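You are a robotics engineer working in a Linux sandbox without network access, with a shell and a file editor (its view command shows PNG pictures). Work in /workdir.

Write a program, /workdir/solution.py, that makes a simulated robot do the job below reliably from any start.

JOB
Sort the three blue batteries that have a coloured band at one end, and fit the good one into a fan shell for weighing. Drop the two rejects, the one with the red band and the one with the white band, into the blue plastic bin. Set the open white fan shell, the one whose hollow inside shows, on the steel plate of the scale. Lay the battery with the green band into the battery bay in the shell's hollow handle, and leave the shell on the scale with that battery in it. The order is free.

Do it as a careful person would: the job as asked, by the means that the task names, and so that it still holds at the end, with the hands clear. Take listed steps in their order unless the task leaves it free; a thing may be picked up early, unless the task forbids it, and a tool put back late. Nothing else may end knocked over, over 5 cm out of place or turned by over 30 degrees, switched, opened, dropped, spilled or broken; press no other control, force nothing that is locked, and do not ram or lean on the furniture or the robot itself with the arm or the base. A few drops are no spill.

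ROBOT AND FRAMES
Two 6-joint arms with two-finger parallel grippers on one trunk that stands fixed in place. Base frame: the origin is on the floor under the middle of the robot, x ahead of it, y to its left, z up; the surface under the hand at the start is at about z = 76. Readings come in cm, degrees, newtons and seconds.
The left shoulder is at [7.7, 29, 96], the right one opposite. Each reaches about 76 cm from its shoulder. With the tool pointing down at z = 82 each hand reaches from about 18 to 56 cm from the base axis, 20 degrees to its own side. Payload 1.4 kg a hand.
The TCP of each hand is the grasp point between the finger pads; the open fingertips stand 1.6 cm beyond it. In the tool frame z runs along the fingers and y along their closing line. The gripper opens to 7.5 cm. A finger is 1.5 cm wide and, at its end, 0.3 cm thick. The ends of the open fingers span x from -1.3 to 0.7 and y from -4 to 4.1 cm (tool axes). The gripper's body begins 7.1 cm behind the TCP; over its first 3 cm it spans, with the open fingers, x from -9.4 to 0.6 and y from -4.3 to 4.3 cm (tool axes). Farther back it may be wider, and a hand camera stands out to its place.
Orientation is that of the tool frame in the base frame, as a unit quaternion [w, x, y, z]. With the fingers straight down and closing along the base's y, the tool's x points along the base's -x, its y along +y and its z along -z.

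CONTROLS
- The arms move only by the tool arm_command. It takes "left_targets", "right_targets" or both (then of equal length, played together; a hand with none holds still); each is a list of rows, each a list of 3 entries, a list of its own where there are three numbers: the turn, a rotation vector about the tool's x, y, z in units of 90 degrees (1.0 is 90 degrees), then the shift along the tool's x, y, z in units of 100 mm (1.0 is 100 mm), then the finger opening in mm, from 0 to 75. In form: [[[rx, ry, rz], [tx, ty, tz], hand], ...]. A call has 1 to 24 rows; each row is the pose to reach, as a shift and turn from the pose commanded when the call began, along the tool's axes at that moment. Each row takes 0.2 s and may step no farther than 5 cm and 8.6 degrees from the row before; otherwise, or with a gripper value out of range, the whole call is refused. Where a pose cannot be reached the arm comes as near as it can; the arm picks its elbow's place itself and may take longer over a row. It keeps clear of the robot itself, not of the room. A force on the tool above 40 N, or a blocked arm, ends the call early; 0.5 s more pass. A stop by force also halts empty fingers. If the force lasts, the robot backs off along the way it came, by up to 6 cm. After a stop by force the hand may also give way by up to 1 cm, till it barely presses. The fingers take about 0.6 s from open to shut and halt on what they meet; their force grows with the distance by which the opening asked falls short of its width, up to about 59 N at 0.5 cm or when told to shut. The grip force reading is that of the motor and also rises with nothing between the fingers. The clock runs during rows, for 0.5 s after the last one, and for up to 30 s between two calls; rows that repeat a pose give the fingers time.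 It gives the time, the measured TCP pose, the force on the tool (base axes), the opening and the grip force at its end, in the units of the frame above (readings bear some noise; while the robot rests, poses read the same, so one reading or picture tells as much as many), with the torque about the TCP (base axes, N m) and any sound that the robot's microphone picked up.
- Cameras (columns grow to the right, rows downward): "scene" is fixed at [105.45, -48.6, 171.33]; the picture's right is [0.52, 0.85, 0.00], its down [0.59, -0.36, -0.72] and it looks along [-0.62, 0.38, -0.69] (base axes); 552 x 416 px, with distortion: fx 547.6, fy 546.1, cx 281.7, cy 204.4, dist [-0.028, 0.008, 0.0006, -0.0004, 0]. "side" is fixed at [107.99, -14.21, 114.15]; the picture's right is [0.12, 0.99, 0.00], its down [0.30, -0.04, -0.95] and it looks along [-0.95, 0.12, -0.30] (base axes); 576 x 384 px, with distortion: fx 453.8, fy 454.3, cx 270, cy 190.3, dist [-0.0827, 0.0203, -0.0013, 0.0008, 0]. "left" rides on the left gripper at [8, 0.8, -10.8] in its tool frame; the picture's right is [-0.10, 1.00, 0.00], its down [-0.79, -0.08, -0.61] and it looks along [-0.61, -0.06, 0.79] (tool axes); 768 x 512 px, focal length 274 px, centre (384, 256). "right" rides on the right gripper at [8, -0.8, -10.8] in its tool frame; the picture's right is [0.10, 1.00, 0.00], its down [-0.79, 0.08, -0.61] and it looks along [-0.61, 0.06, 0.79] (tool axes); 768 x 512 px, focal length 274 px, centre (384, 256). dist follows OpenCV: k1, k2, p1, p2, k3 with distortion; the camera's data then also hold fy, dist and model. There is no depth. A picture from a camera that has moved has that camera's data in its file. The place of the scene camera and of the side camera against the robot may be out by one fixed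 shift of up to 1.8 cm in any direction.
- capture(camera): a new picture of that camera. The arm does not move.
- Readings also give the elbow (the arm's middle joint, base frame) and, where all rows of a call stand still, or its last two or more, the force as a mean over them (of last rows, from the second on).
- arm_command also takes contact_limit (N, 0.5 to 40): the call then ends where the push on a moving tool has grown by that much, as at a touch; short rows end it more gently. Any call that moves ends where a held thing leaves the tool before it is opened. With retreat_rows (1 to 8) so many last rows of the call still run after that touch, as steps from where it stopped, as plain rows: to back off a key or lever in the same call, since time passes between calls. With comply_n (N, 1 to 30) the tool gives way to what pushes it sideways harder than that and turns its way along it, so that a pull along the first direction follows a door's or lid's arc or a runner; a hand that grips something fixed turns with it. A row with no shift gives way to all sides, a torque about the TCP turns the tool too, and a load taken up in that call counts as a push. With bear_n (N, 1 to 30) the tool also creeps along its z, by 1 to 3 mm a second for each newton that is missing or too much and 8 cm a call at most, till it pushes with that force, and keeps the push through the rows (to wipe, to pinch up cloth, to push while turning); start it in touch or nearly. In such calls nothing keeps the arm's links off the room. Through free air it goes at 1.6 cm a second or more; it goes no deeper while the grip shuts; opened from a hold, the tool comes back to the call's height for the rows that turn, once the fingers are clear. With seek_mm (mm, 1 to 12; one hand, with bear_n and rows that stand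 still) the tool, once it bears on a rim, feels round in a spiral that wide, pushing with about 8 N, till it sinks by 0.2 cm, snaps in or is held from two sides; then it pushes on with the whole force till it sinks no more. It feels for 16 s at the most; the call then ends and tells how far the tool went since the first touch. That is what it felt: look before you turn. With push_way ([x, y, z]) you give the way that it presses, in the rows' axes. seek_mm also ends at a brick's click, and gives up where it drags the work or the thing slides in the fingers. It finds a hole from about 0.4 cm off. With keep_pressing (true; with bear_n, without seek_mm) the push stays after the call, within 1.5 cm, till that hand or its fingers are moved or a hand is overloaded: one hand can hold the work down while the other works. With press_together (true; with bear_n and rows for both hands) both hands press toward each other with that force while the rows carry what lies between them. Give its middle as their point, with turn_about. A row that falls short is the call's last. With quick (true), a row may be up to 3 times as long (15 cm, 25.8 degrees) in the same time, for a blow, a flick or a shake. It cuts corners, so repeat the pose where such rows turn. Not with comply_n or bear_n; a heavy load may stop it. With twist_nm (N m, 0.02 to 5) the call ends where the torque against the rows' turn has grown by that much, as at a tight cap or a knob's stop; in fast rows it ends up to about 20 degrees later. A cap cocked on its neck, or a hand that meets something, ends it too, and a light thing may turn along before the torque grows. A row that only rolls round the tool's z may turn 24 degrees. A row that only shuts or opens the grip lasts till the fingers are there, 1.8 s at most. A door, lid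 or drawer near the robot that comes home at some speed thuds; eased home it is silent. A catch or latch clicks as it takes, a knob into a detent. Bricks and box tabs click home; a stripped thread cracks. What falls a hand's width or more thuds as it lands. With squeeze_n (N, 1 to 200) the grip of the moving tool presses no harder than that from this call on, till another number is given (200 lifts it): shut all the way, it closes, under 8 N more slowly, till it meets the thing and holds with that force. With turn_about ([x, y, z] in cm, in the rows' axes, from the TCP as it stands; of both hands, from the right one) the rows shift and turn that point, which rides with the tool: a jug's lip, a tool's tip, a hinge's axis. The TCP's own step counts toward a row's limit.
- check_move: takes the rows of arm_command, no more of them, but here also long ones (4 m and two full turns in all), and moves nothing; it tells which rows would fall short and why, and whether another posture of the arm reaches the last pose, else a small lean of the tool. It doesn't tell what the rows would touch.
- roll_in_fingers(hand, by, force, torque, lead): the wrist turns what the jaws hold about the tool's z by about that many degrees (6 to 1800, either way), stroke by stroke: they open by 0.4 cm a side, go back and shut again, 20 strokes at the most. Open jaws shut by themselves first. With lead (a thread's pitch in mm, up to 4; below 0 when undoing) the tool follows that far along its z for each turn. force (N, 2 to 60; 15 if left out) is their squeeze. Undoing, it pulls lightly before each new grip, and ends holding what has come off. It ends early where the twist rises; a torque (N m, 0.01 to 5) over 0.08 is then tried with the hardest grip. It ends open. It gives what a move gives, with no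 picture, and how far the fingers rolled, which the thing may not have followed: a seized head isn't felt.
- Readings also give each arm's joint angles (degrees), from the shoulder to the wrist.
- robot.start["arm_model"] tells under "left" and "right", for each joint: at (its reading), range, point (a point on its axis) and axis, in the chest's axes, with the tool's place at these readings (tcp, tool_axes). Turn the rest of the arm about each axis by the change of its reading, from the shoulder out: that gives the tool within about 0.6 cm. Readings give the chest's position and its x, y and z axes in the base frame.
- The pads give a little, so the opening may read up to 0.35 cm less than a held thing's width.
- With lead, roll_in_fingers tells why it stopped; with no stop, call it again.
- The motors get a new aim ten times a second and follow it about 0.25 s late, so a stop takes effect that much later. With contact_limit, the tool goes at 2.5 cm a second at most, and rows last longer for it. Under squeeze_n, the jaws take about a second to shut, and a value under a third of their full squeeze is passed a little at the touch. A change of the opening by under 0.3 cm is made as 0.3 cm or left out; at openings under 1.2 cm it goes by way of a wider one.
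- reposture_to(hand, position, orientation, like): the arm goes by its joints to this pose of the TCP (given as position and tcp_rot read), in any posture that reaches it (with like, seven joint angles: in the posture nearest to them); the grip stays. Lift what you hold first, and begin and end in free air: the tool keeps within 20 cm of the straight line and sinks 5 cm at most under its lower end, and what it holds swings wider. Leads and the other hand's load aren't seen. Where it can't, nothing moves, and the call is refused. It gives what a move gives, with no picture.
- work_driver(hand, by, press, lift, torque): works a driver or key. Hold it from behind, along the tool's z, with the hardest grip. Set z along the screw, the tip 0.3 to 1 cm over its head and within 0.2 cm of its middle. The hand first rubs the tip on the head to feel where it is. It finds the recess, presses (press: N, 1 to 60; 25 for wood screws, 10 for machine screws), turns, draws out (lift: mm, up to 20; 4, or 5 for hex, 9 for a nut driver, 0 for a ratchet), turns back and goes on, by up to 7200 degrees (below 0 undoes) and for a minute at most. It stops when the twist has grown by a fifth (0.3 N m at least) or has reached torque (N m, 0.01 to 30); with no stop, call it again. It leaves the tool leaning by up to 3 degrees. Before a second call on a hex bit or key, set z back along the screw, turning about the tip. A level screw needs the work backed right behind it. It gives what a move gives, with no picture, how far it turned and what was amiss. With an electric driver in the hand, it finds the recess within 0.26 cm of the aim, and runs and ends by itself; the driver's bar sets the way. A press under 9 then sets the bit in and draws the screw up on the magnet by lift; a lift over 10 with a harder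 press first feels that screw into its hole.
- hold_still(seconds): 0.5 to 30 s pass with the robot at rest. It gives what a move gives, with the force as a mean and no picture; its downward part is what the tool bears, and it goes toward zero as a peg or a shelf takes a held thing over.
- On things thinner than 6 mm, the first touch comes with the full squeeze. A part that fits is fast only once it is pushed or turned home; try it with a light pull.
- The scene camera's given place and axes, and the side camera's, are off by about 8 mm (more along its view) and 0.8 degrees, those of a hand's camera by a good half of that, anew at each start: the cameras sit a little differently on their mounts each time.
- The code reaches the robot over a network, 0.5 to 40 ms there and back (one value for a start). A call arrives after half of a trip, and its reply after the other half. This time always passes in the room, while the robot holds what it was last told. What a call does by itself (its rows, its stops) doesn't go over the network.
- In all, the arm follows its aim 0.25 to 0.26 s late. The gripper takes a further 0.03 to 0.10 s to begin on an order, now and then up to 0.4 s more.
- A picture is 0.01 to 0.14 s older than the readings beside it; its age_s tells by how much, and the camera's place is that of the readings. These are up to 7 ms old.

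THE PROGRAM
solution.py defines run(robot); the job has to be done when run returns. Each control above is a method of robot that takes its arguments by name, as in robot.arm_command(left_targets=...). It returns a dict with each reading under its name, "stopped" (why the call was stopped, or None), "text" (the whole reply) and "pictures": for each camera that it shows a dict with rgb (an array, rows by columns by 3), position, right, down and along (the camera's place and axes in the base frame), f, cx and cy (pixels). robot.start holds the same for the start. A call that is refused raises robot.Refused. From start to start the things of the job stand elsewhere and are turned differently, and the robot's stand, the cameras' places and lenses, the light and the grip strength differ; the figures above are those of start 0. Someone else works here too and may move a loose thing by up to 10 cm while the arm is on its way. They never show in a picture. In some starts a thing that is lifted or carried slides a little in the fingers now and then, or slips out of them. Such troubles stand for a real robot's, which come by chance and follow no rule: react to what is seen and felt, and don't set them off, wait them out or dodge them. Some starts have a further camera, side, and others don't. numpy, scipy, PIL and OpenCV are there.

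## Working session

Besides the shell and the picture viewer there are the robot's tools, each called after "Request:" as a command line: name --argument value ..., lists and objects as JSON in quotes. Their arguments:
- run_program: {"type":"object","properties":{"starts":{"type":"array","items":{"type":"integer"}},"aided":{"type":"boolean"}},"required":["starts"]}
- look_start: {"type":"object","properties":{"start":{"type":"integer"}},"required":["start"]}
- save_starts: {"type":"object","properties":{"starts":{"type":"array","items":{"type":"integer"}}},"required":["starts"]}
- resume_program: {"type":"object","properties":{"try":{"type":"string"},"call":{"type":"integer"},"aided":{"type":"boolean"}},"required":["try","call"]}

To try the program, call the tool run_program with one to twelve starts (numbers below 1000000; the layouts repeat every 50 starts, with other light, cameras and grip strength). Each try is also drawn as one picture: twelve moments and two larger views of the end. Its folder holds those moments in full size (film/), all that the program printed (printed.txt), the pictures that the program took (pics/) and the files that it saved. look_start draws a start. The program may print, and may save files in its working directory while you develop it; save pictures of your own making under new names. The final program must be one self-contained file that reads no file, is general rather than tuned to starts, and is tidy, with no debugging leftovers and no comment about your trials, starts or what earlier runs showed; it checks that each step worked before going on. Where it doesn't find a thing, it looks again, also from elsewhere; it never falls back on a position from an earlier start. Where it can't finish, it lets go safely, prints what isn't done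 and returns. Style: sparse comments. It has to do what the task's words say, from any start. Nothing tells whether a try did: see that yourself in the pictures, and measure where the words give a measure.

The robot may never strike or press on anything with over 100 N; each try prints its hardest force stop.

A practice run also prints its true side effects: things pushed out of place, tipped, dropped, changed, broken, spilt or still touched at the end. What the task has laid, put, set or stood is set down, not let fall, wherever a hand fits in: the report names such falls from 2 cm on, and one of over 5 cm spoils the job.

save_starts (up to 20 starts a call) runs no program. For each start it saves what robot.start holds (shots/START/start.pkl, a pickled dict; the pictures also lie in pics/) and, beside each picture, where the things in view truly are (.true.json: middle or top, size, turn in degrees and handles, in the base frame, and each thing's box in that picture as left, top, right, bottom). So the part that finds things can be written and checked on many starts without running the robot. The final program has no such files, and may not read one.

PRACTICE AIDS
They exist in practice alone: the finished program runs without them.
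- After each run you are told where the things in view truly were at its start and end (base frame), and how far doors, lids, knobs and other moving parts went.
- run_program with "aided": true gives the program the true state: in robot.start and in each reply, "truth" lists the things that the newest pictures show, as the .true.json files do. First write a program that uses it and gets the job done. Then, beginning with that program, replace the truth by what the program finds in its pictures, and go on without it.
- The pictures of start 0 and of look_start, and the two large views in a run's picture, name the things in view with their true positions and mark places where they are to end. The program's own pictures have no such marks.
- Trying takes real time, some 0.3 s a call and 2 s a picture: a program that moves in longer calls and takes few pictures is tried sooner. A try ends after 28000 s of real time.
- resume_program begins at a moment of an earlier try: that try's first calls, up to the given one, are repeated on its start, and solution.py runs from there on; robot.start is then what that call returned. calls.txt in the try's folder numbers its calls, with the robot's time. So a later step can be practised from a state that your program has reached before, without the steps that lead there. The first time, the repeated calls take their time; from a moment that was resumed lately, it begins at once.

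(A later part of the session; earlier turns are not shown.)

```bash
cd /workdir; ls dev runs | head -120; cat dev/build.sh; wc -l dev/p*.py
```

```text
dev:
__pycache__
a.png
b.png
ba.py
base.py
bintune.py
build.sh
calls.py
camerr.py
cams.pkl
col.py
data.py
ed.py
evalsee.py
fing.py
fing2.py
fing3.py
mont.py
ov.py
p1_see.py
p2_arm.py
p3_job.py
p3_job_v1.bak
pic.py
plan0.py
post.py
probe.py
rim.py
rows.pkl
sheet.py
sum.py
summ.py
t_find.py
t_leads.py
t_shell.py
tilts.py
tr.py
trace.py
wrist.py
zoom.py

runs:
003_start0
004_start27
005_start27
006_start27
007_start27
008_start0
008_start12
008_start17
008_start21
008_start35
008_start6
008_start8
008_start9
009_start0
009_start1
009_start19
009_start2
009_start29
009_start3
009_start30
009_start39
010_start0
011_start0
012_start0
013_start0
014_start0
014_start25
014_start28
014_start29
014_start30
014_start31
014_start36
014_start37
#!/bin/bash
# build.sh [dev [extra.py]]: concatenates the parts; "dev" appends the tracer (and an experiment)
cd /workdir
{ cat dev/p1_see.py; grep -v BUILD-SKIP dev/p2_arm.py; grep -v BUILD-SKIP dev/p3_job.py; [ "$1" = dev ] && cat dev/trace.py; [ -n "$2" ] && cat $2; } > solution.py
python3 -c "import ast;ast.parse(open('/workdir/solution.py').read())" && wc -l solution.py
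  459 dev/p1_see.py
  189 dev/p2_arm.py
  591 dev/p3_job.py
    7 dev/pic.py
   20 dev/plan0.py
    9 dev/post.py
   19 dev/probe.py
 1294 total
```

```bash
cd /workdir; cat dev/p2_arm.py
```

```text
from p1_see import *  # BUILD-SKIP


# Arm: where its first axis meets the shoulder's height, its links, and the wrist's centre in the tool frame.
SHOULDER = {"left": (6.0, 30.0, 96.0), "right": (6.0, -30.0, 96.0)}
SHOULDER_OFFSET, UPPER_ARM, FOREARM, WRIST_LINK, ELBOW_OFFSET = 2.0, 26.4, 25.23, 7.4, 13.77
WRIST = np.array([-4.33, 0.0, -16.66])
STRETCH = 50.0  # With a straighter elbow the hand is slow to settle.
DOWN = np.diag([-1.0, 1.0, -1.0])
WIDE = 7.5


class Setback(Exception):
    """A step did not go as planned."""


def postures(hand, tools):
    """Bearing, reach and height of the wrist from the shoulder, then its pitch, sway and roll."""
    x, y, z = (tools[:, :3, :3] @ WRIST + tools[:, :3, 3] - SHOULDER[hand]).T
    bearing = np.degrees(np.arctan2(y, x))
    wrist = Rotation.from_euler("z", -bearing[:, None], degrees=True) * Rotation.from_matrix(tools[:, :3, :3] @ DOWN)
    return np.column_stack([bearing, np.hypot(x, y), z, wrist.as_euler("YXZ", degrees=True)])


def tool_in(hand, posture):
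    heading = turn(z=posture[0])
    axes = heading @ Rotation.from_euler("YXZ", posture[3:], degrees=True).as_matrix() @ DOWN
    return pose(SHOULDER[hand] + heading @ (posture[1], 0, posture[2]) - axes @ WRIST, axes)


def reserve(hand, tools):
    """About how many degrees each tool pose keeps from the arm's limits."""
    _, reach, height, pitch, sway, roll = postures(hand, tools).T
    out = reach - SHOULDER_OFFSET + WRIST_LINK * np.sin(np.radians(pitch))
    up = height + WRIST_LINK * np.cos(np.radians(pitch))
    span = np.hypot(out, up)
    bend = np.arccos(np.clip((span ** 2 - UPPER_ARM ** 2 - FOREARM ** 2) / (2 * UPPER_ARM * FOREARM), -1, 1))
    lift = np.degrees(np.arctan2(out, up) - np.arctan2(FOREARM * np.sin(bend), UPPER_ARM + FOREARM * np.cos(bend)))
    flex = 180 + pitch - lift - np.degrees(bend) - ELBOW_OFFSET
    return np.min([8 * (STRETCH - span), 118 - abs(roll), 88 - abs(flex), 88 - abs(sway),
                   160 - np.degrees(bend), lift + 88], axis=0)


def within_reach(hand, tool):
    """The tool pose, leaned outward or rolled back as little as it takes for the arm to reach it."""
    if reserve(hand, tool[None])[0] > 1:
        return tool
    heading = turn(z=postures(hand, tool[None])[0, 0])
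    changes = sorted(product(range(25), range(-9, 10, 3)), key=lambda change: change[0] + abs(change[1]))
    options = np.array([pose(tool[:3, 3], heading @ turn(y=-lean) @ heading.T @ tool[:3, :3] @ turn(z=roll))
                        for lean, roll in changes])
    reachable = reserve(hand, options) > 1
    if not reachable.any():
        raise Setback(f"the {hand} arm cannot reach that pose")
    return options[reachable.argmax()]


def block(xs, ys, zs, spacing):
    """Points that fill a box."""
    spans = [np.linspace(low, high, int((high - low) / spacing) + 2) for low, high in (xs, ys, zs)]
    return np.array(list(product(*spans)))


BODIES = {"battery": block((-HALF_LENGTH, HALF_LENGTH), (-RADIUS, RADIUS), (-RADIUS, RADIUS), 1.9),
          "shell": block((-9.75, 9.75), (-3.3, 3.3), (0, 2.6), 2.7)}


def kind_of(name):
    return "battery" if name in COLOURS else name


def fingertips(gap):
    return np.vstack([on_finger(block((-0.45, 0.6), (0, 0.25), (FINGERTIP, FINGERTIP), 2), gap, side) for side in (-1, 1)])


def hand_points(gap):
    """Points over the fingers, the gripper's body, the camera and the wrist, in the tool frame."""
    sections = [block((np.interp(z, (-7.1, 1.6), (-8.4, -0.45)), 0.6), (0, np.interp(z, FINGER[:5, 2], FINGER[:5, 1])), (z, z), 1.5)
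                for z in np.linspace(FINGERTIP, -6, 7)]
    finger = np.unique(np.vstack(sections), axis=0)
    return np.vstack([on_finger(finger, gap, -1), on_finger(finger, gap, 1),
                      block((-9.4, 0.6), (-6.5, 6.5), (-10.1, -7.1), 3.1),
                      block((5.8, 10.2), (-2.8, 2.8), (-13, -8.6), 3),
                      block((-8, -0.7), (-3.6, 3.6), (-21, -13), 4.1)])


def wrist_motors(hand, tools):
    """Points over the motors that share the wrist's bearing and pitch, but not its sway and roll."""
    motors = np.vstack([block((4, 10.3), (-3, 3), (-3, 5), 3.2), block((-4, 4), (-4, 4), (4, 11), 8)])
    axes = Rotation.from_euler("ZY", postures(hand, tools)[:, [0, 3]], degrees=True).as_matrix()
    return motors @ axes.transpose(0, 2, 1) + carried(tools, WRIST[None])


def route(hand, start, end):
    """Poses from start to end as the joints would swing them, but at an evenly changing height."""
    a, b = postures(hand, np.array([start, end]))
    sweep = np.hypot(np.radians(b[0] - a[0]) * max(a[1], b[1]), np.linalg.norm(b[1:3] - a[1:3]))
    count = int(max(sweep / 3, (np.linalg.norm(b[3:] - a[3:]) + abs(b[0] - a[0]) / 2) / 7)) + 1
    poses = [tool_in(hand, posture) for posture in np.linspace(a, b, count + 1)]
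    for frame, height in zip(poses, np.linspace(start[2, 3], end[2, 3], count + 1)):
        frame[2, 3] = height
    return poses[1:]


class Arm:
    """One arm with its camera, and what it holds."""

    def __init__(self, robot, hand):
        self.robot, self.hand = robot, hand
        self.read(robot.start)
        self.command, self.opening = self.tool, WIDE
        self.camera_shifts, self.tilt = [], np.zeros(2)
        self.load = self.hold = None

    def read(self, reply):
        w, x, y, z = reply[self.hand + "_tcp_rot"]
        self.tool = pose(reply[self.hand + "_position"], Rotation.from_quat([x, y, z, w]).as_matrix())
        self.gap = reply[self.hand + "_finger_gap"]

    def look(self, picture=None):
        view = View(picture or self.robot.capture(camera=self.hand)["pictures"][self.hand], self.tool, self.gap)
        shift = camera_shift(view) if self.gap > WIDE - 0.3 else None
        if shift is not None:
            self.camera_shifts.append(shift)
        view.mount(np.median(self.camera_shifts or [np.zeros(3)], axis=0))
        return view

    def aim(self, tools):
        """The readings at which the tool truly has these poses, going by the tilt last seen."""
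        tools = np.array(tools)
        tools[..., :3, :3] = turn(*self.tilt) @ tools[..., :3, :3]
        return tools

    def cloud(self, tools, gap=WIDE):
        """Points over the wrist, the hand and its load at each of these tool poses."""
        points = np.vstack([hand_points(self.gap), apply(self.hold, BODIES[kind_of(self.load)])]) if self.load else hand_points(gap)
        return np.concatenate([carried(tools, points), wrist_motors(self.hand, tools)], axis=1)

    def follow(self, poses, stride=4.5, **options):
        poses, path = [within_reach(self.hand, frame) for frame in poses], []
        for a, b in zip([self.command] + poses, poses):
            shift, rotation = b[:3, 3] - a[:3, 3], turn_between(a, b)
            count = int(max(np.linalg.norm(shift) / stride, np.linalg.norm(rotation) / 8.4)) + 1
            path += [pose(a[:3, 3] + k * shift, a[:3, :3] @ turn(*k * rotation)) for k in np.arange(1, count + 1) / count]
        path.append(path[-1])
        for first in range(0, len(path), 24):
            part = path[first:first + 24]
            rows = [[list(turn_between(self.command, frame) / 90), list(apply(inverse(self.command), frame[:3, 3]) / 10),
                     10.0 * self.opening] for frame in part]
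            reply = self.robot.arm_command(**{self.hand + "_targets": rows}, **options)
            self.read(reply)
            self.command = part[-1]
            if reply["stopped"]:
                self.command = self.tool
                raise Setback(f"the {self.hand} arm stopped: {reply['stopped']}")
            if "out of reach" in reply["text"] and self.miss(self.command) > 1:
                self.command = self.tool
        if self.miss(path[-1]) > 4:
            self.command = self.tool
            raise Setback(f"the {self.hand} arm fell short")

    def miss(self, target):
        return np.linalg.norm(target[:3, 3] - self.tool[:3, 3])

    def move(self, target, tries=1, tolerance=0.12):
        """Bring the readings to the target in a straight line, allowing for how far the arm trails its command."""
        for _ in range(tries):
            trail = self.command[:3, 3] - self.tool[:3, 3]
            axes = target[:3, :3] @ self.tool[:3, :3].T @ self.command[:3, :3]
            self.follow([pose(target[:3, 3] + np.clip(trail, (-1, -1, -1.2), (1, 1, 2)), axes)], stride=2)
            if self.miss(target) < tolerance:
                return

    def grip(self, opening, **options):
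        self.opening = opening
        self.follow([self.command] * 2, **options)

    def set_down(self, target):
        self.move(raised(target, 1), tries=3, tolerance=0.2)
        self.lower_until_borne(raised(target, -1), 0.4)

    def lower_until_borne(self, target, step):
        """Come down to the target's height, or as far as the tool sinks freely."""
        held_up = 0.0
        while held_up < 0.9 * step and self.tool[2, 3] > target[2, 3] + 0.15:
            before = self.tool[2, 3]
            asked = np.clip(before - target[2, 3], 0.4, step)
            self.follow([raised(self.command, -asked)])
            held_up = max(held_up + asked - (before - self.tool[2, 3]), 0) - 0.1 * (self.tool[2, 3] > target[2, 3] + 1.7)
```

```bash
cd /workdir; sed -n 1,420p dev/p3_job.py
```

```text
from p2_arm import *  # BUILD-SKIP


HOVER = 9.0
HOPELESS = 30.0
SHELF = (pose((3, 0, 89)), np.array([13.0, 40.0, 3.0]))
SEAT = flat(*BAY, 180)
LEAD = np.outer(np.arange(HALF_LENGTH, 16, 0.5), (1, 0, 0))

# Half sizes about each thing's origin; the shell, the scale and the bin have theirs on the underside.
EXTENTS = {"battery": (HALF_LENGTH, RADIUS, RADIUS), "shell": (9.75, 3.3, 2.6), "scale": (11.0, 8.5, 1.8),
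           "bin": (8.0, 6.2, 6.6), "leads": (10.0, 8.0, 13.0), "post": (2.5, 2.5, 100.0)}

# For each kind: the fingers' opening before the grasp, the squeeze, and the range of gaps of a sound hold.
GRIPS = {"battery": (3.5, 25, (1.45, 2.05)), "shell": (WIDE, 15, (4.0, 6.0))}

LABELS = {"shell": "fan shell", **{colour: f"{colour}-banded battery" for colour in COLOURS}}
REJECTS = ("red", "white")
STEPS = {"red": "in the bin", "white": "in the bin", "shell": "on the scale", "green": "in the battery bay"}


class OutOfReach(Setback):
    """No arm can both take a thing and put it where it belongs."""


class Goals:
    """Poses in which a thing may be put, each with a cost."""

    def __init__(self, options):
        self.frames, self.costs = map(np.array, zip(*options))

    def at(self, place):
        return Goals(zip(place @ self.frames, self.costs))


def label(name):
    return LABELS.get(name, name)


def box_distance(points, frame, half):
    excess = np.abs(apply(inverse(frame), points))[..., :len(half)] - half
    return np.linalg.norm(np.maximum(excess, 0), axis=-1) + np.minimum(excess.max(axis=-1), 0)


def grasps(name, leads):
    """Tool poses in the thing's frame: for taking it, and once it has settled between the pads; and their costs."""
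    if name == "shell":
        spots, depth = [((1.0, 0.55, 1.3), 0), ((3.5, 0.55, 1.3), 0.7), ((-2.0, 0.62, 1.3), 1.5)], 0.8
    else:
        offsets, depth = (-0.5, 0.0, 0.5, 1.2, 2.0) if name == "green" else (-2.0, -1.2, 0.0, 0.5, 1.2, 2.0), 0.75
        spots = [((x, 0, 0), (x - 0.4) ** 2 / 2 + 6 * np.exp(-(np.subtract(leads, x) / 1.5) ** 2).max(initial=0))
                 for x in offsets]
    tips = fingertips(GRIPS[kind_of(name)][0])
    floor = 0.3 if name == "shell" else 0.05 - RADIUS
    takes, holds, costs = [], [], []
    for (spot, cost), flip, lean, side in product(spots, (0, 180), range(-20, 31, 5), range(-24, 25, 3)):
        upright = turn(z=flip) @ turn(y=-lean) @ DOWN
        hold = backed(pose(spot, upright), (-(tips @ upright.T)[:, 2].min() - depth) / -upright[2, 2])
        take = pose(spot) @ pose(axes=turn(x=side)) @ pose(-np.array(spot)) @ hold
        shortfall = max(floor - apply(take, tips)[:, 2].min(), 0)
        cost += 2 * (name in REJECTS and flip == 180)  # In the bin a lead on the camera's side could catch on it.
        takes.append(backed(take, shortfall / -take[2, 2]))
        holds.append(hold)
        costs.append(cost + (lean / 18) ** 2 + (side / 10) ** 2 + (shortfall / (0.8 if name == "shell" else 0.15)) ** 2)
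    return np.array(takes), np.array(holds), np.array(costs)


def bin_goals(shifts):
    """Poses for a reject in the bin, best where the rim does not bend its lead up into the gripper."""
    options = []
    for (x, y), yaw, pitch, roll in product(shifts, range(0, 360, 15), (-15, 0, 15, 28), (0, -20, 20)):
        frame = flat(0, 0, 0, yaw) @ pose((x, y, 1.9 + abs(pitch) / 25), turn(y=-pitch) @ turn(x=roll))
        lead = apply(frame, LEAD)
        at_rim = lead[(box_distance(lead, pose(), BIN_SIZE[:2] / 2) > 0).argmax()]
        options.append((frame, max(BIN_SIZE[2] + 1 - at_rim[2], 0) * 0.7 + abs(y) / 10))
    return Goals(options)


def strain(arm, tools):
    """The cost of working at these tool poses and hovering behind them, as far as the joints go."""
    least = np.minimum(reserve(arm.hand, tools), reserve(arm.hand, backed(tools, HOVER)))
    return np.where(least > 1, 6 * np.exp(-np.maximum(least, 0) / 5), np.inf)


def tilted(tools):
    return (np.degrees(np.arccos(np.clip(-tools[:, 2, 2], -1, 1))) / 25) ** 2


class Job:
    def __init__(self, robot):
        self.robot = robot
        self.arms = [Arm(robot, "left"), Arm(robot, "right")]
        self.things = {}
        self.done = set()
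        self.postponed = {}
        self.begun, self.failed = [], []

    # Finding things

    def over(self, name, frame, margin=0.0):
        return name in self.things and box_distance(frame[:3, 3], self.things[name], EXTENTS[name][:2]) < margin

    def guesses(self, view, name):
        if name == "scale":
            return find_box(view, "grey", SCALE_SIZE, SCALE_SIZE[2], np.arange(-40, 41, 5))
        if name == "bin":
            return [guess @ flat(0, 0, 0, yaw) for guess in find_box(view, "bin", BIN_SIZE, 4, np.arange(0, 180, 10))
                    for yaw in (0, 45, 90, 135)]
        at = lambda z: find_shell(view, z) if name == "shell" else view.batteries(z, name)
        found = [guess for guess in at(TABLE) if not self.over("scale", guess, -1.5) and not self.over("bin", guess)]
        found += [guess for guess in at(TABLE + SCALE_SIZE[2]) if self.over("scale", guess, 1.5)]
        # Lying in the white shell, any battery may seem to have a white band.
        return [guess for guess in found if not (name == "white" and "shell" in self.done and self.over("shell", guess, 4))]

    def fit(self, view, name, guesses, tilt=(0, 0), shown=0.5, support=0.58):
        """The best sighting of a thing near any of these poses, or None."""
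        kind = kind_of(name)
        sightings = [Sighting(view, kind, guess, tilt) for guess in guesses]
        sightings = [s for s in sightings if s.shown >= shown and s.support >= support
                     and (kind != "battery" or shows_band(view, s.as_seen, name))]
        return max(sightings, key=lambda s: s.support * s.shown ** 0.3, default=None)

    def find(self, view, name, **limits):
        return self.fit(view, name, self.guesses(view, name), **limits)

    def survey(self, views, names):
        """Note where most of the views agree that these things are; returns the names that none shows."""
        missing = []
        for name in names:
            seen = [s for s in (self.find(view, name, shown=0.6) for view in views) if s]
            groups = [[b for b in seen if apart(a.pose, b.pose) < 6] for a in seen]
            if not groups:
                missing.append(name)
                continue
            group = max(groups, key=lambda group: sum(s.support for s in group))
            best = max(group, key=lambda s: s.support * s.shown)
            x, y = np.mean([s.pose[:2, 3] for s in group], axis=0)
            self.things[name] = flat(x, y, best.pose[2, 3], yaw_of(best.pose))
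        return missing

    def fixed_views(self, pictures=None):
        cameras = [name for name in ("scene", "side") if name in self.robot.start["pictures"]]
        return [View((pictures or self.robot.capture(camera=name)["pictures"])[name]) for name in cameras]

    def overview(self):
        for arm in self.arms:
            self.park(arm)
        return self.fixed_views() + [arm.look() for arm in self.arms]

    def search(self, *names):
        """Look for those things that aren't known: with the arms out of the way, then from several places."""
        missing = [name for name in names if name not in self.things]
        missing = missing and self.survey(self.overview(), missing)
        for arm, (x, y, yaw) in product(self.arms, [(36, 24, 0), (42, 6, -40), (30, 6, -10), (28, 16, -110)]):
            if missing:
                side = 1 if arm.hand == "left" else -1
                self.make_way(arm)
                self.travel(arm, pose((x, side * y, TABLE + 18), turn(z=side * yaw) @ DOWN), WIDE)
                view = arm.look()
                missing = self.survey([view], missing)
                self.done.update(name for name in missing if self.binned(view, name))
                missing = [name for name in missing if name not in self.things]
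        if missing:
            raise Setback("could not find the " + " or the ".join(map(label, missing)))

    def sight(self, arm, name, view=None, **limits):
        """Fit a thing where it was last seen or else anywhere in the hand camera's picture."""
        view = view or arm.look()
        seen = self.fit(view, name, [self.things[name]], arm.tilt, **limits)
        if not seen or seen.support < 0.75:
            others = self.fit(view, name, [self.things[name]], **limits), self.find(view, name, **limits)
            seen = max(filter(None, (seen, *others)), key=lambda s: s.support, default=None)
        if not seen or seen.support < 0.65:
            nearby = [self.things[name] @ flat(x, y, 0, yaw) for x, y, yaw in product((-2, 0, 2), (-2.4, -1.2, 0, 1.2, 2.4), (-12, 0, 12))]
            seen = self.fit(view, name, nearby, arm.tilt, **{**limits, "support": 0.65}) or seen
        if not seen:
            del self.things[name]
            raise Setback(f"the {label(name)} is not where it was")
        self.things[name], arm.tilt = seen.pose, seen.tilt
        return seen

    def note_neighbours(self, view, name):
        for other in list(self.things):
            if other not in (name, "post", *self.done) and apart(self.things[other], view.tool) < 25:
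                seen = self.find(view, other, shown=0.65, support=0.7)
                if seen and apart(seen.pose, view.tool) < 22:
                    self.things[other] = seen.pose

    def binned(self, view, name):
        """Whether the picture shows this reject in the bin; if so its place is noted."""
        found = find_batteries(view, TABLE + 0.6, in_bin=True).get(name) if name in REJECTS else None
        if found is None or not self.over("bin", found):
            return False
        self.things[name] = found
        return True

    def off_centre(self):
        return apart(self.things["scale"] @ pose((PAN_MIDDLE, 0, 0)), self.things["shell"])

    def lead_under_scale(self, battery):
        gaps = box_distance(apply(battery, LEAD), self.things["scale"], EXTENTS["scale"][:2])
        return gaps.min() < 4 and not self.over("scale", battery)

    # Keeping clear

    def clearance(self, cloud, ignore=()):
        """How far each set of points keeps from everything known."""
        least = 3 * box_distance(cloud, *SHELF)
        for name, frame in self.things.items():
            if name in ignore:
                continue
            half = np.array(EXTENTS[kind_of(name)])
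            distance = box_distance(cloud, frame, half)
            if name == "bin":
                inside = -box_distance(cloud, frame, half[:2] - 1)
                dips_in = np.take_along_axis(inside, cloud[..., 2].argmin(axis=1)[:, None], axis=1) > -0.5
                distance = np.where(dips_in, np.maximum(inside, cloud[..., 2] - TABLE - half[2]), distance)
            # The post is known only roughly, so it counts from farther away.
            least = np.minimum(least, (distance - 1) / 3 if name == "post" else distance)
        return least.min(axis=1)

    def cheapest(self, arm, tools, costs, ignore, gap=WIDE):
        """The cost and the index of the best tool pose, once nearby things and earlier failures count too."""
        costs = costs + sum(2 * np.exp(-np.linalg.norm(tools - tool, axis=(1, 2)) / 2)
                            for hand, tool in self.failed if hand == arm.hand)
        best = np.inf, 0
        for batch in np.array_split(np.argsort(costs), len(costs) // 200 + 1):
            if costs[batch[0]] >= min(best[0], HOPELESS):
                break
            room = np.minimum(*(self.clearance(arm.cloud(backed(tools[batch], back), gap), ignore) for back in (0, 5)))
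            best = min(best, *zip(costs[batch] + 8 * np.exp(-room / 0.6), batch))
        return best

    def travel(self, arm, target, opening=None):
        """Swing to the target, as low and as directly as the things on the way allow."""
        def room(tools):
            cloud = arm.cloud(tools)
            least = self.clearance(cloud, (arm.load,))
            if "bin" in self.things and self.done.intersection(REJECTS):
                least = np.minimum(least, box_distance(cloud, self.things["bin"], EXTENTS["leads"]).min(axis=1) / 3)
            return least

        ends = np.array([arm.command, target])
        room_at_ends, best = room(ends), None
        # A battery goes high enough for its lead to hang clear.
        heights = (11, 14, 18, 22) if arm.load in COLOURS and apart(*ends) > 6 else (0, 5, 7, 9.5, 12, 16, 22)
        for inward, height in product((0, 6, -5, 12), heights):
            stops = [tool_in(arm.hand, posture + (0, -inward, max(TABLE + height - end[2, 3], 0), 0, 0, 0))
                     for end, posture in zip(ends, postures(arm.hand, ends))]
            stops = [arm.command, *stops, target]
            path = np.array([frame for a, b in zip(stops, stops[1:]) for frame in route(arm.hand, a, b)])
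            from_ends = np.linalg.norm(path[:, None, :2, 3] - ends[:, :2, 3], axis=2)
            needed = np.minimum((room_at_ends - 0.2 + 0.15 * from_ends).min(axis=1), 1.2)
            merit = min((room(path) - needed).min(), 0) + min(reserve(arm.hand, path).min() + 1, 0) / 3
            if best is None or merit > best[0] + 0.1:
                best = merit, path
            if merit >= 0:
                break
        if np.linalg.norm(turn_between(arm.command, target)) > 40:
            arm.tilt = np.zeros(2)
        arm.opening = opening or arm.opening
        arm.follow(list(best[1]))

    def park(self, arm):
        side = 1 if arm.hand == "left" else -1
        rest = pose((29, 40 * side, TABLE + 24), turn(z=20 * side) @ DOWN)
        if arm.miss(rest) > 4:
            self.travel(arm, rest)

    def make_way(self, arm):
        self.park(self.arms[1 - self.arms.index(arm)])

    # Picking and placing

    def choose_grasp(self, name, goals, leads):
        """The cost, the arm, the grasp and the hold with which a thing is best taken for one of the goals."""
        takes, holds, base = grasps(name, leads)
        tools = self.things[name] @ takes
        ignore = (name, *(below for below in ("scale", "shell") if self.over(below, self.things[name])))
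        unique, index = np.unique(holds.round(4), axis=0, return_inverse=True)
        ends = (goals.frames[None] @ unique[:, None]).reshape(-1, 4, 4)
        options = []
        for arm in self.arms:
            placing = ((strain(arm, ends) + tilted(ends)).reshape(len(unique), -1) + goals.costs).min(axis=1)[index.ravel()]
            costs = base + strain(arm, arm.aim(tools)) + placing
            costs -= 1.5 * (np.linalg.norm(tools[:, :3, :3] - arm.tool[:3, :3], axis=(1, 2)) < 0.6) * (apart(tools[0], arm.tool) < 8)
            cost, best = self.cheapest(arm, tools, costs, ignore, GRIPS[kind_of(name)][0])
            options.append((cost, arm, takes[best], holds[best]))
        return min(options, key=lambda option: option[0])

    def choose_goal(self, arm, goals, ignore=()):
        tools = goals.frames @ inverse(arm.hold)
        cost, best = self.cheapest(arm, tools, goals.costs + strain(arm, tools) + tilted(tools), (arm.load, *ignore))
        if cost > HOPELESS:
            raise Setback(f"the {label(arm.load)} cannot be put there with this grip")
        return goals.frames[best]

    def waits(self, name):
        """Whether a battery was put off and no other has been taken away since."""
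        return self.postponed.get(name) == self.done - {"shell"}

    def hover(self, name, goals):
        """Bring the better arm over a thing; returns it with the sighting, the grasp and the hold."""
        arm, seen, leads = None, None, []
        for _ in range(5):
            cost, best, take, hold = self.choose_grasp(name, goals, leads)
            if cost > HOPELESS:
                raise OutOfReach(f"the {label(name)} is out of reach")
            above = backed(self.things[name] @ take, HOVER)
            if best is arm and apart(above, arm.tool) < 4 and np.linalg.norm(turn_between(above, arm.tool)) < 25:
                return arm, seen, take, hold
            arm = best
            self.make_way(arm)
            self.travel(arm, above, WIDE)
            view = arm.look()
            seen = self.sight(arm, name, view)
            self.note_neighbours(view, name)
            leads = leads_across(view, seen.as_seen) if name in COLOURS else []
            if len(leads) and not self.waits(name):
                self.postponed[name] = self.done - {"shell"}
                raise Setback(f"a lead lies across the {label(name)}")
        raise Setback(f"no steady approach to the {label(name)}")

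    def pick(self, name, goals):
        """Take a thing, looking again at each stage of the way down; returns the arm that holds it."""
        arm, seen, take, hold = self.hover(name, goals)
        self.begun = [(arm.hand, seen.pose @ take)]
        arm.opening, squeeze, _ = GRIPS[kind_of(name)]
        for distance in (3.0, 0.2, 0, 0, 0):
            before = seen.pose
            arm.move(backed(arm.aim(seen.pose @ take), distance), tries=1 if distance > 1 else 2)
            seen = self.sight(arm, name, shown=0.4, support=0.5)
            if apart(before, seen.pose) > 2 or abs(wrap(yaw_of(before) - yaw_of(seen.pose))) > 15:
                raise Setback(f"the {label(name)} has moved")
            error = apply(inverse(seen.pose @ take), arm.tool[:3, 3])
            if (np.abs(error - (0, 0, 0.1)) < (0.5, 0.3, 0.2)).all():
                break
        if np.linalg.norm(error) > 0.9:
            raise Setback(f"the fingers did not get round the {label(name)}")
        arm.grip(0, squeeze_n=squeeze)
        self.check_gap(arm, name)
        arm.load, arm.hold = name, inverse(hold @ pose(error * (1, 0, 1)))
        arm.move(raised(arm.tool, 3.5), tries=2, tolerance=0.5)
        self.check_hold(arm, arm.look())
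        if name in COLOURS and apply(inverse(arm.hold), fingertips(arm.gap))[:, 2].min() > -0.35:
            raise Setback(f"the {label(name)} hangs at the very tips of the fingers")
        self.begun = []
        return arm

    def check_gap(self, arm, name):
        low, high = GRIPS[kind_of(name)][2]
        if not low < arm.gap < high:
            raise Setback(f"the {label(name)} is not properly between the fingers")

    def check_hold(self, arm, view, measure=True):
        """Measure how the load sits in the fingers, and blank it out of the view."""
        self.check_gap(arm, arm.load)
        kind = kind_of(arm.load)
        held = view.tool @ arm.hold
        if measure:
            spread = (0.8, 0.15, 0.4, 0.01, 6, 2) if kind == "battery" else (0.8, 0.3, 0.5, 6, 6, 5)
            frame, shown, support = fit_free(view, kind, [held], spread)
            if support < 0.7:
                slides = [held @ pose((x, 0, z), turn(y=pitch))
                          for x, z, pitch in product((-1.2, 0, 1.2), (-0.4, 0.2), (-12, 0, 12))]
                frame, shown, support = fit_free(view, kind, [frame] + slides, spread)
            if support < 0.45 or shown < 0.25:
                raise Setback(f"the {label(arm.load)} does not show in the fingers")
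            held, arm.hold = frame, inverse(view.tool) @ frame
        view.hide_body(apply(held, BODIES[kind]))

    def let_go(self, arm, opening, lift=HOVER):
        laid = arm.tool @ arm.hold
        self.things[arm.load] = flat(*laid[:3, 3], yaw_of(laid))
        arm.load = None
        arm.grip(opening)
        arm.move(backed(arm.tool, lift))
        arm.grip(WIDE)

    def bring(self, arm, place, goals, height):
        """Carry the load to this height over one of the goals, given in the frame of a place, and sight that place."""
        for _ in range(3):
            before = self.things[place]
            goal = inverse(before) @ self.choose_goal(arm, goals.at(before), () if place == "bin" else ("scale", place))
            self.begun = [(arm.hand, before @ goal @ inverse(arm.hold))]
            self.travel(arm, raised(before @ goal, height) @ inverse(arm.hold))
            view = arm.look()
            self.check_hold(arm, view, measure=place != "bin")
            try:
                seen = self.sight(arm, place, view, shown=0.3, support=0.5)
            except Setback:
                if self.survey(self.fixed_views(), [place]):
                    raise
                continue
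            swung = abs(wrap(yaw_of(before) - yaw_of(seen.pose)))
            if place == "bin" and swung > 90:
                swung, goal = 180 - swung, flat(0, 0, 0, 180) @ goal
            if apart(before, seen.pose) < 4 and swung < 25:
                return seen, goal
        raise Setback(f"could not get over the {label(place)}")

    def free_spots(self, name, *preferred):
        """Places on the free middle of the table, which both arms reach."""
        z = TABLE if name == "shell" else TABLE + RADIUS
        middle = list(product(range(30, 46, 3), range(-12, 13, 3), range(0, 360, 30)))
        spots = np.array([flat(x, y, z, yaw) for x, y, yaw in (*preferred, *middle)])
        costs = np.r_[[-2] * len(preferred), [(abs(x - 36) + abs(y)) / 10 for x, y, _ in middle]]
        room = self.clearance(carried(spots, BODIES[kind_of(name)]), (name,))
        costs = costs + np.maximum(4 - room, 0) + HOPELESS * (room < 0)
        best = np.argsort(costs)[:200]
        return Goals(zip(spots[best], costs[best]))

    def put_aside(self, arm, *preferred):
        target = self.choose_goal(arm, self.free_spots(arm.load, *preferred)) @ inverse(arm.hold)
        self.travel(arm, raised(target, 3))
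        arm.set_down(arm.aim(target))
        self.let_go(arm, GRIPS[kind_of(arm.load)][0])

    def fetch(self, name, place, goals):
        """Take a thing so that it can go to one of the goals, handing it across the table if need be."""
```

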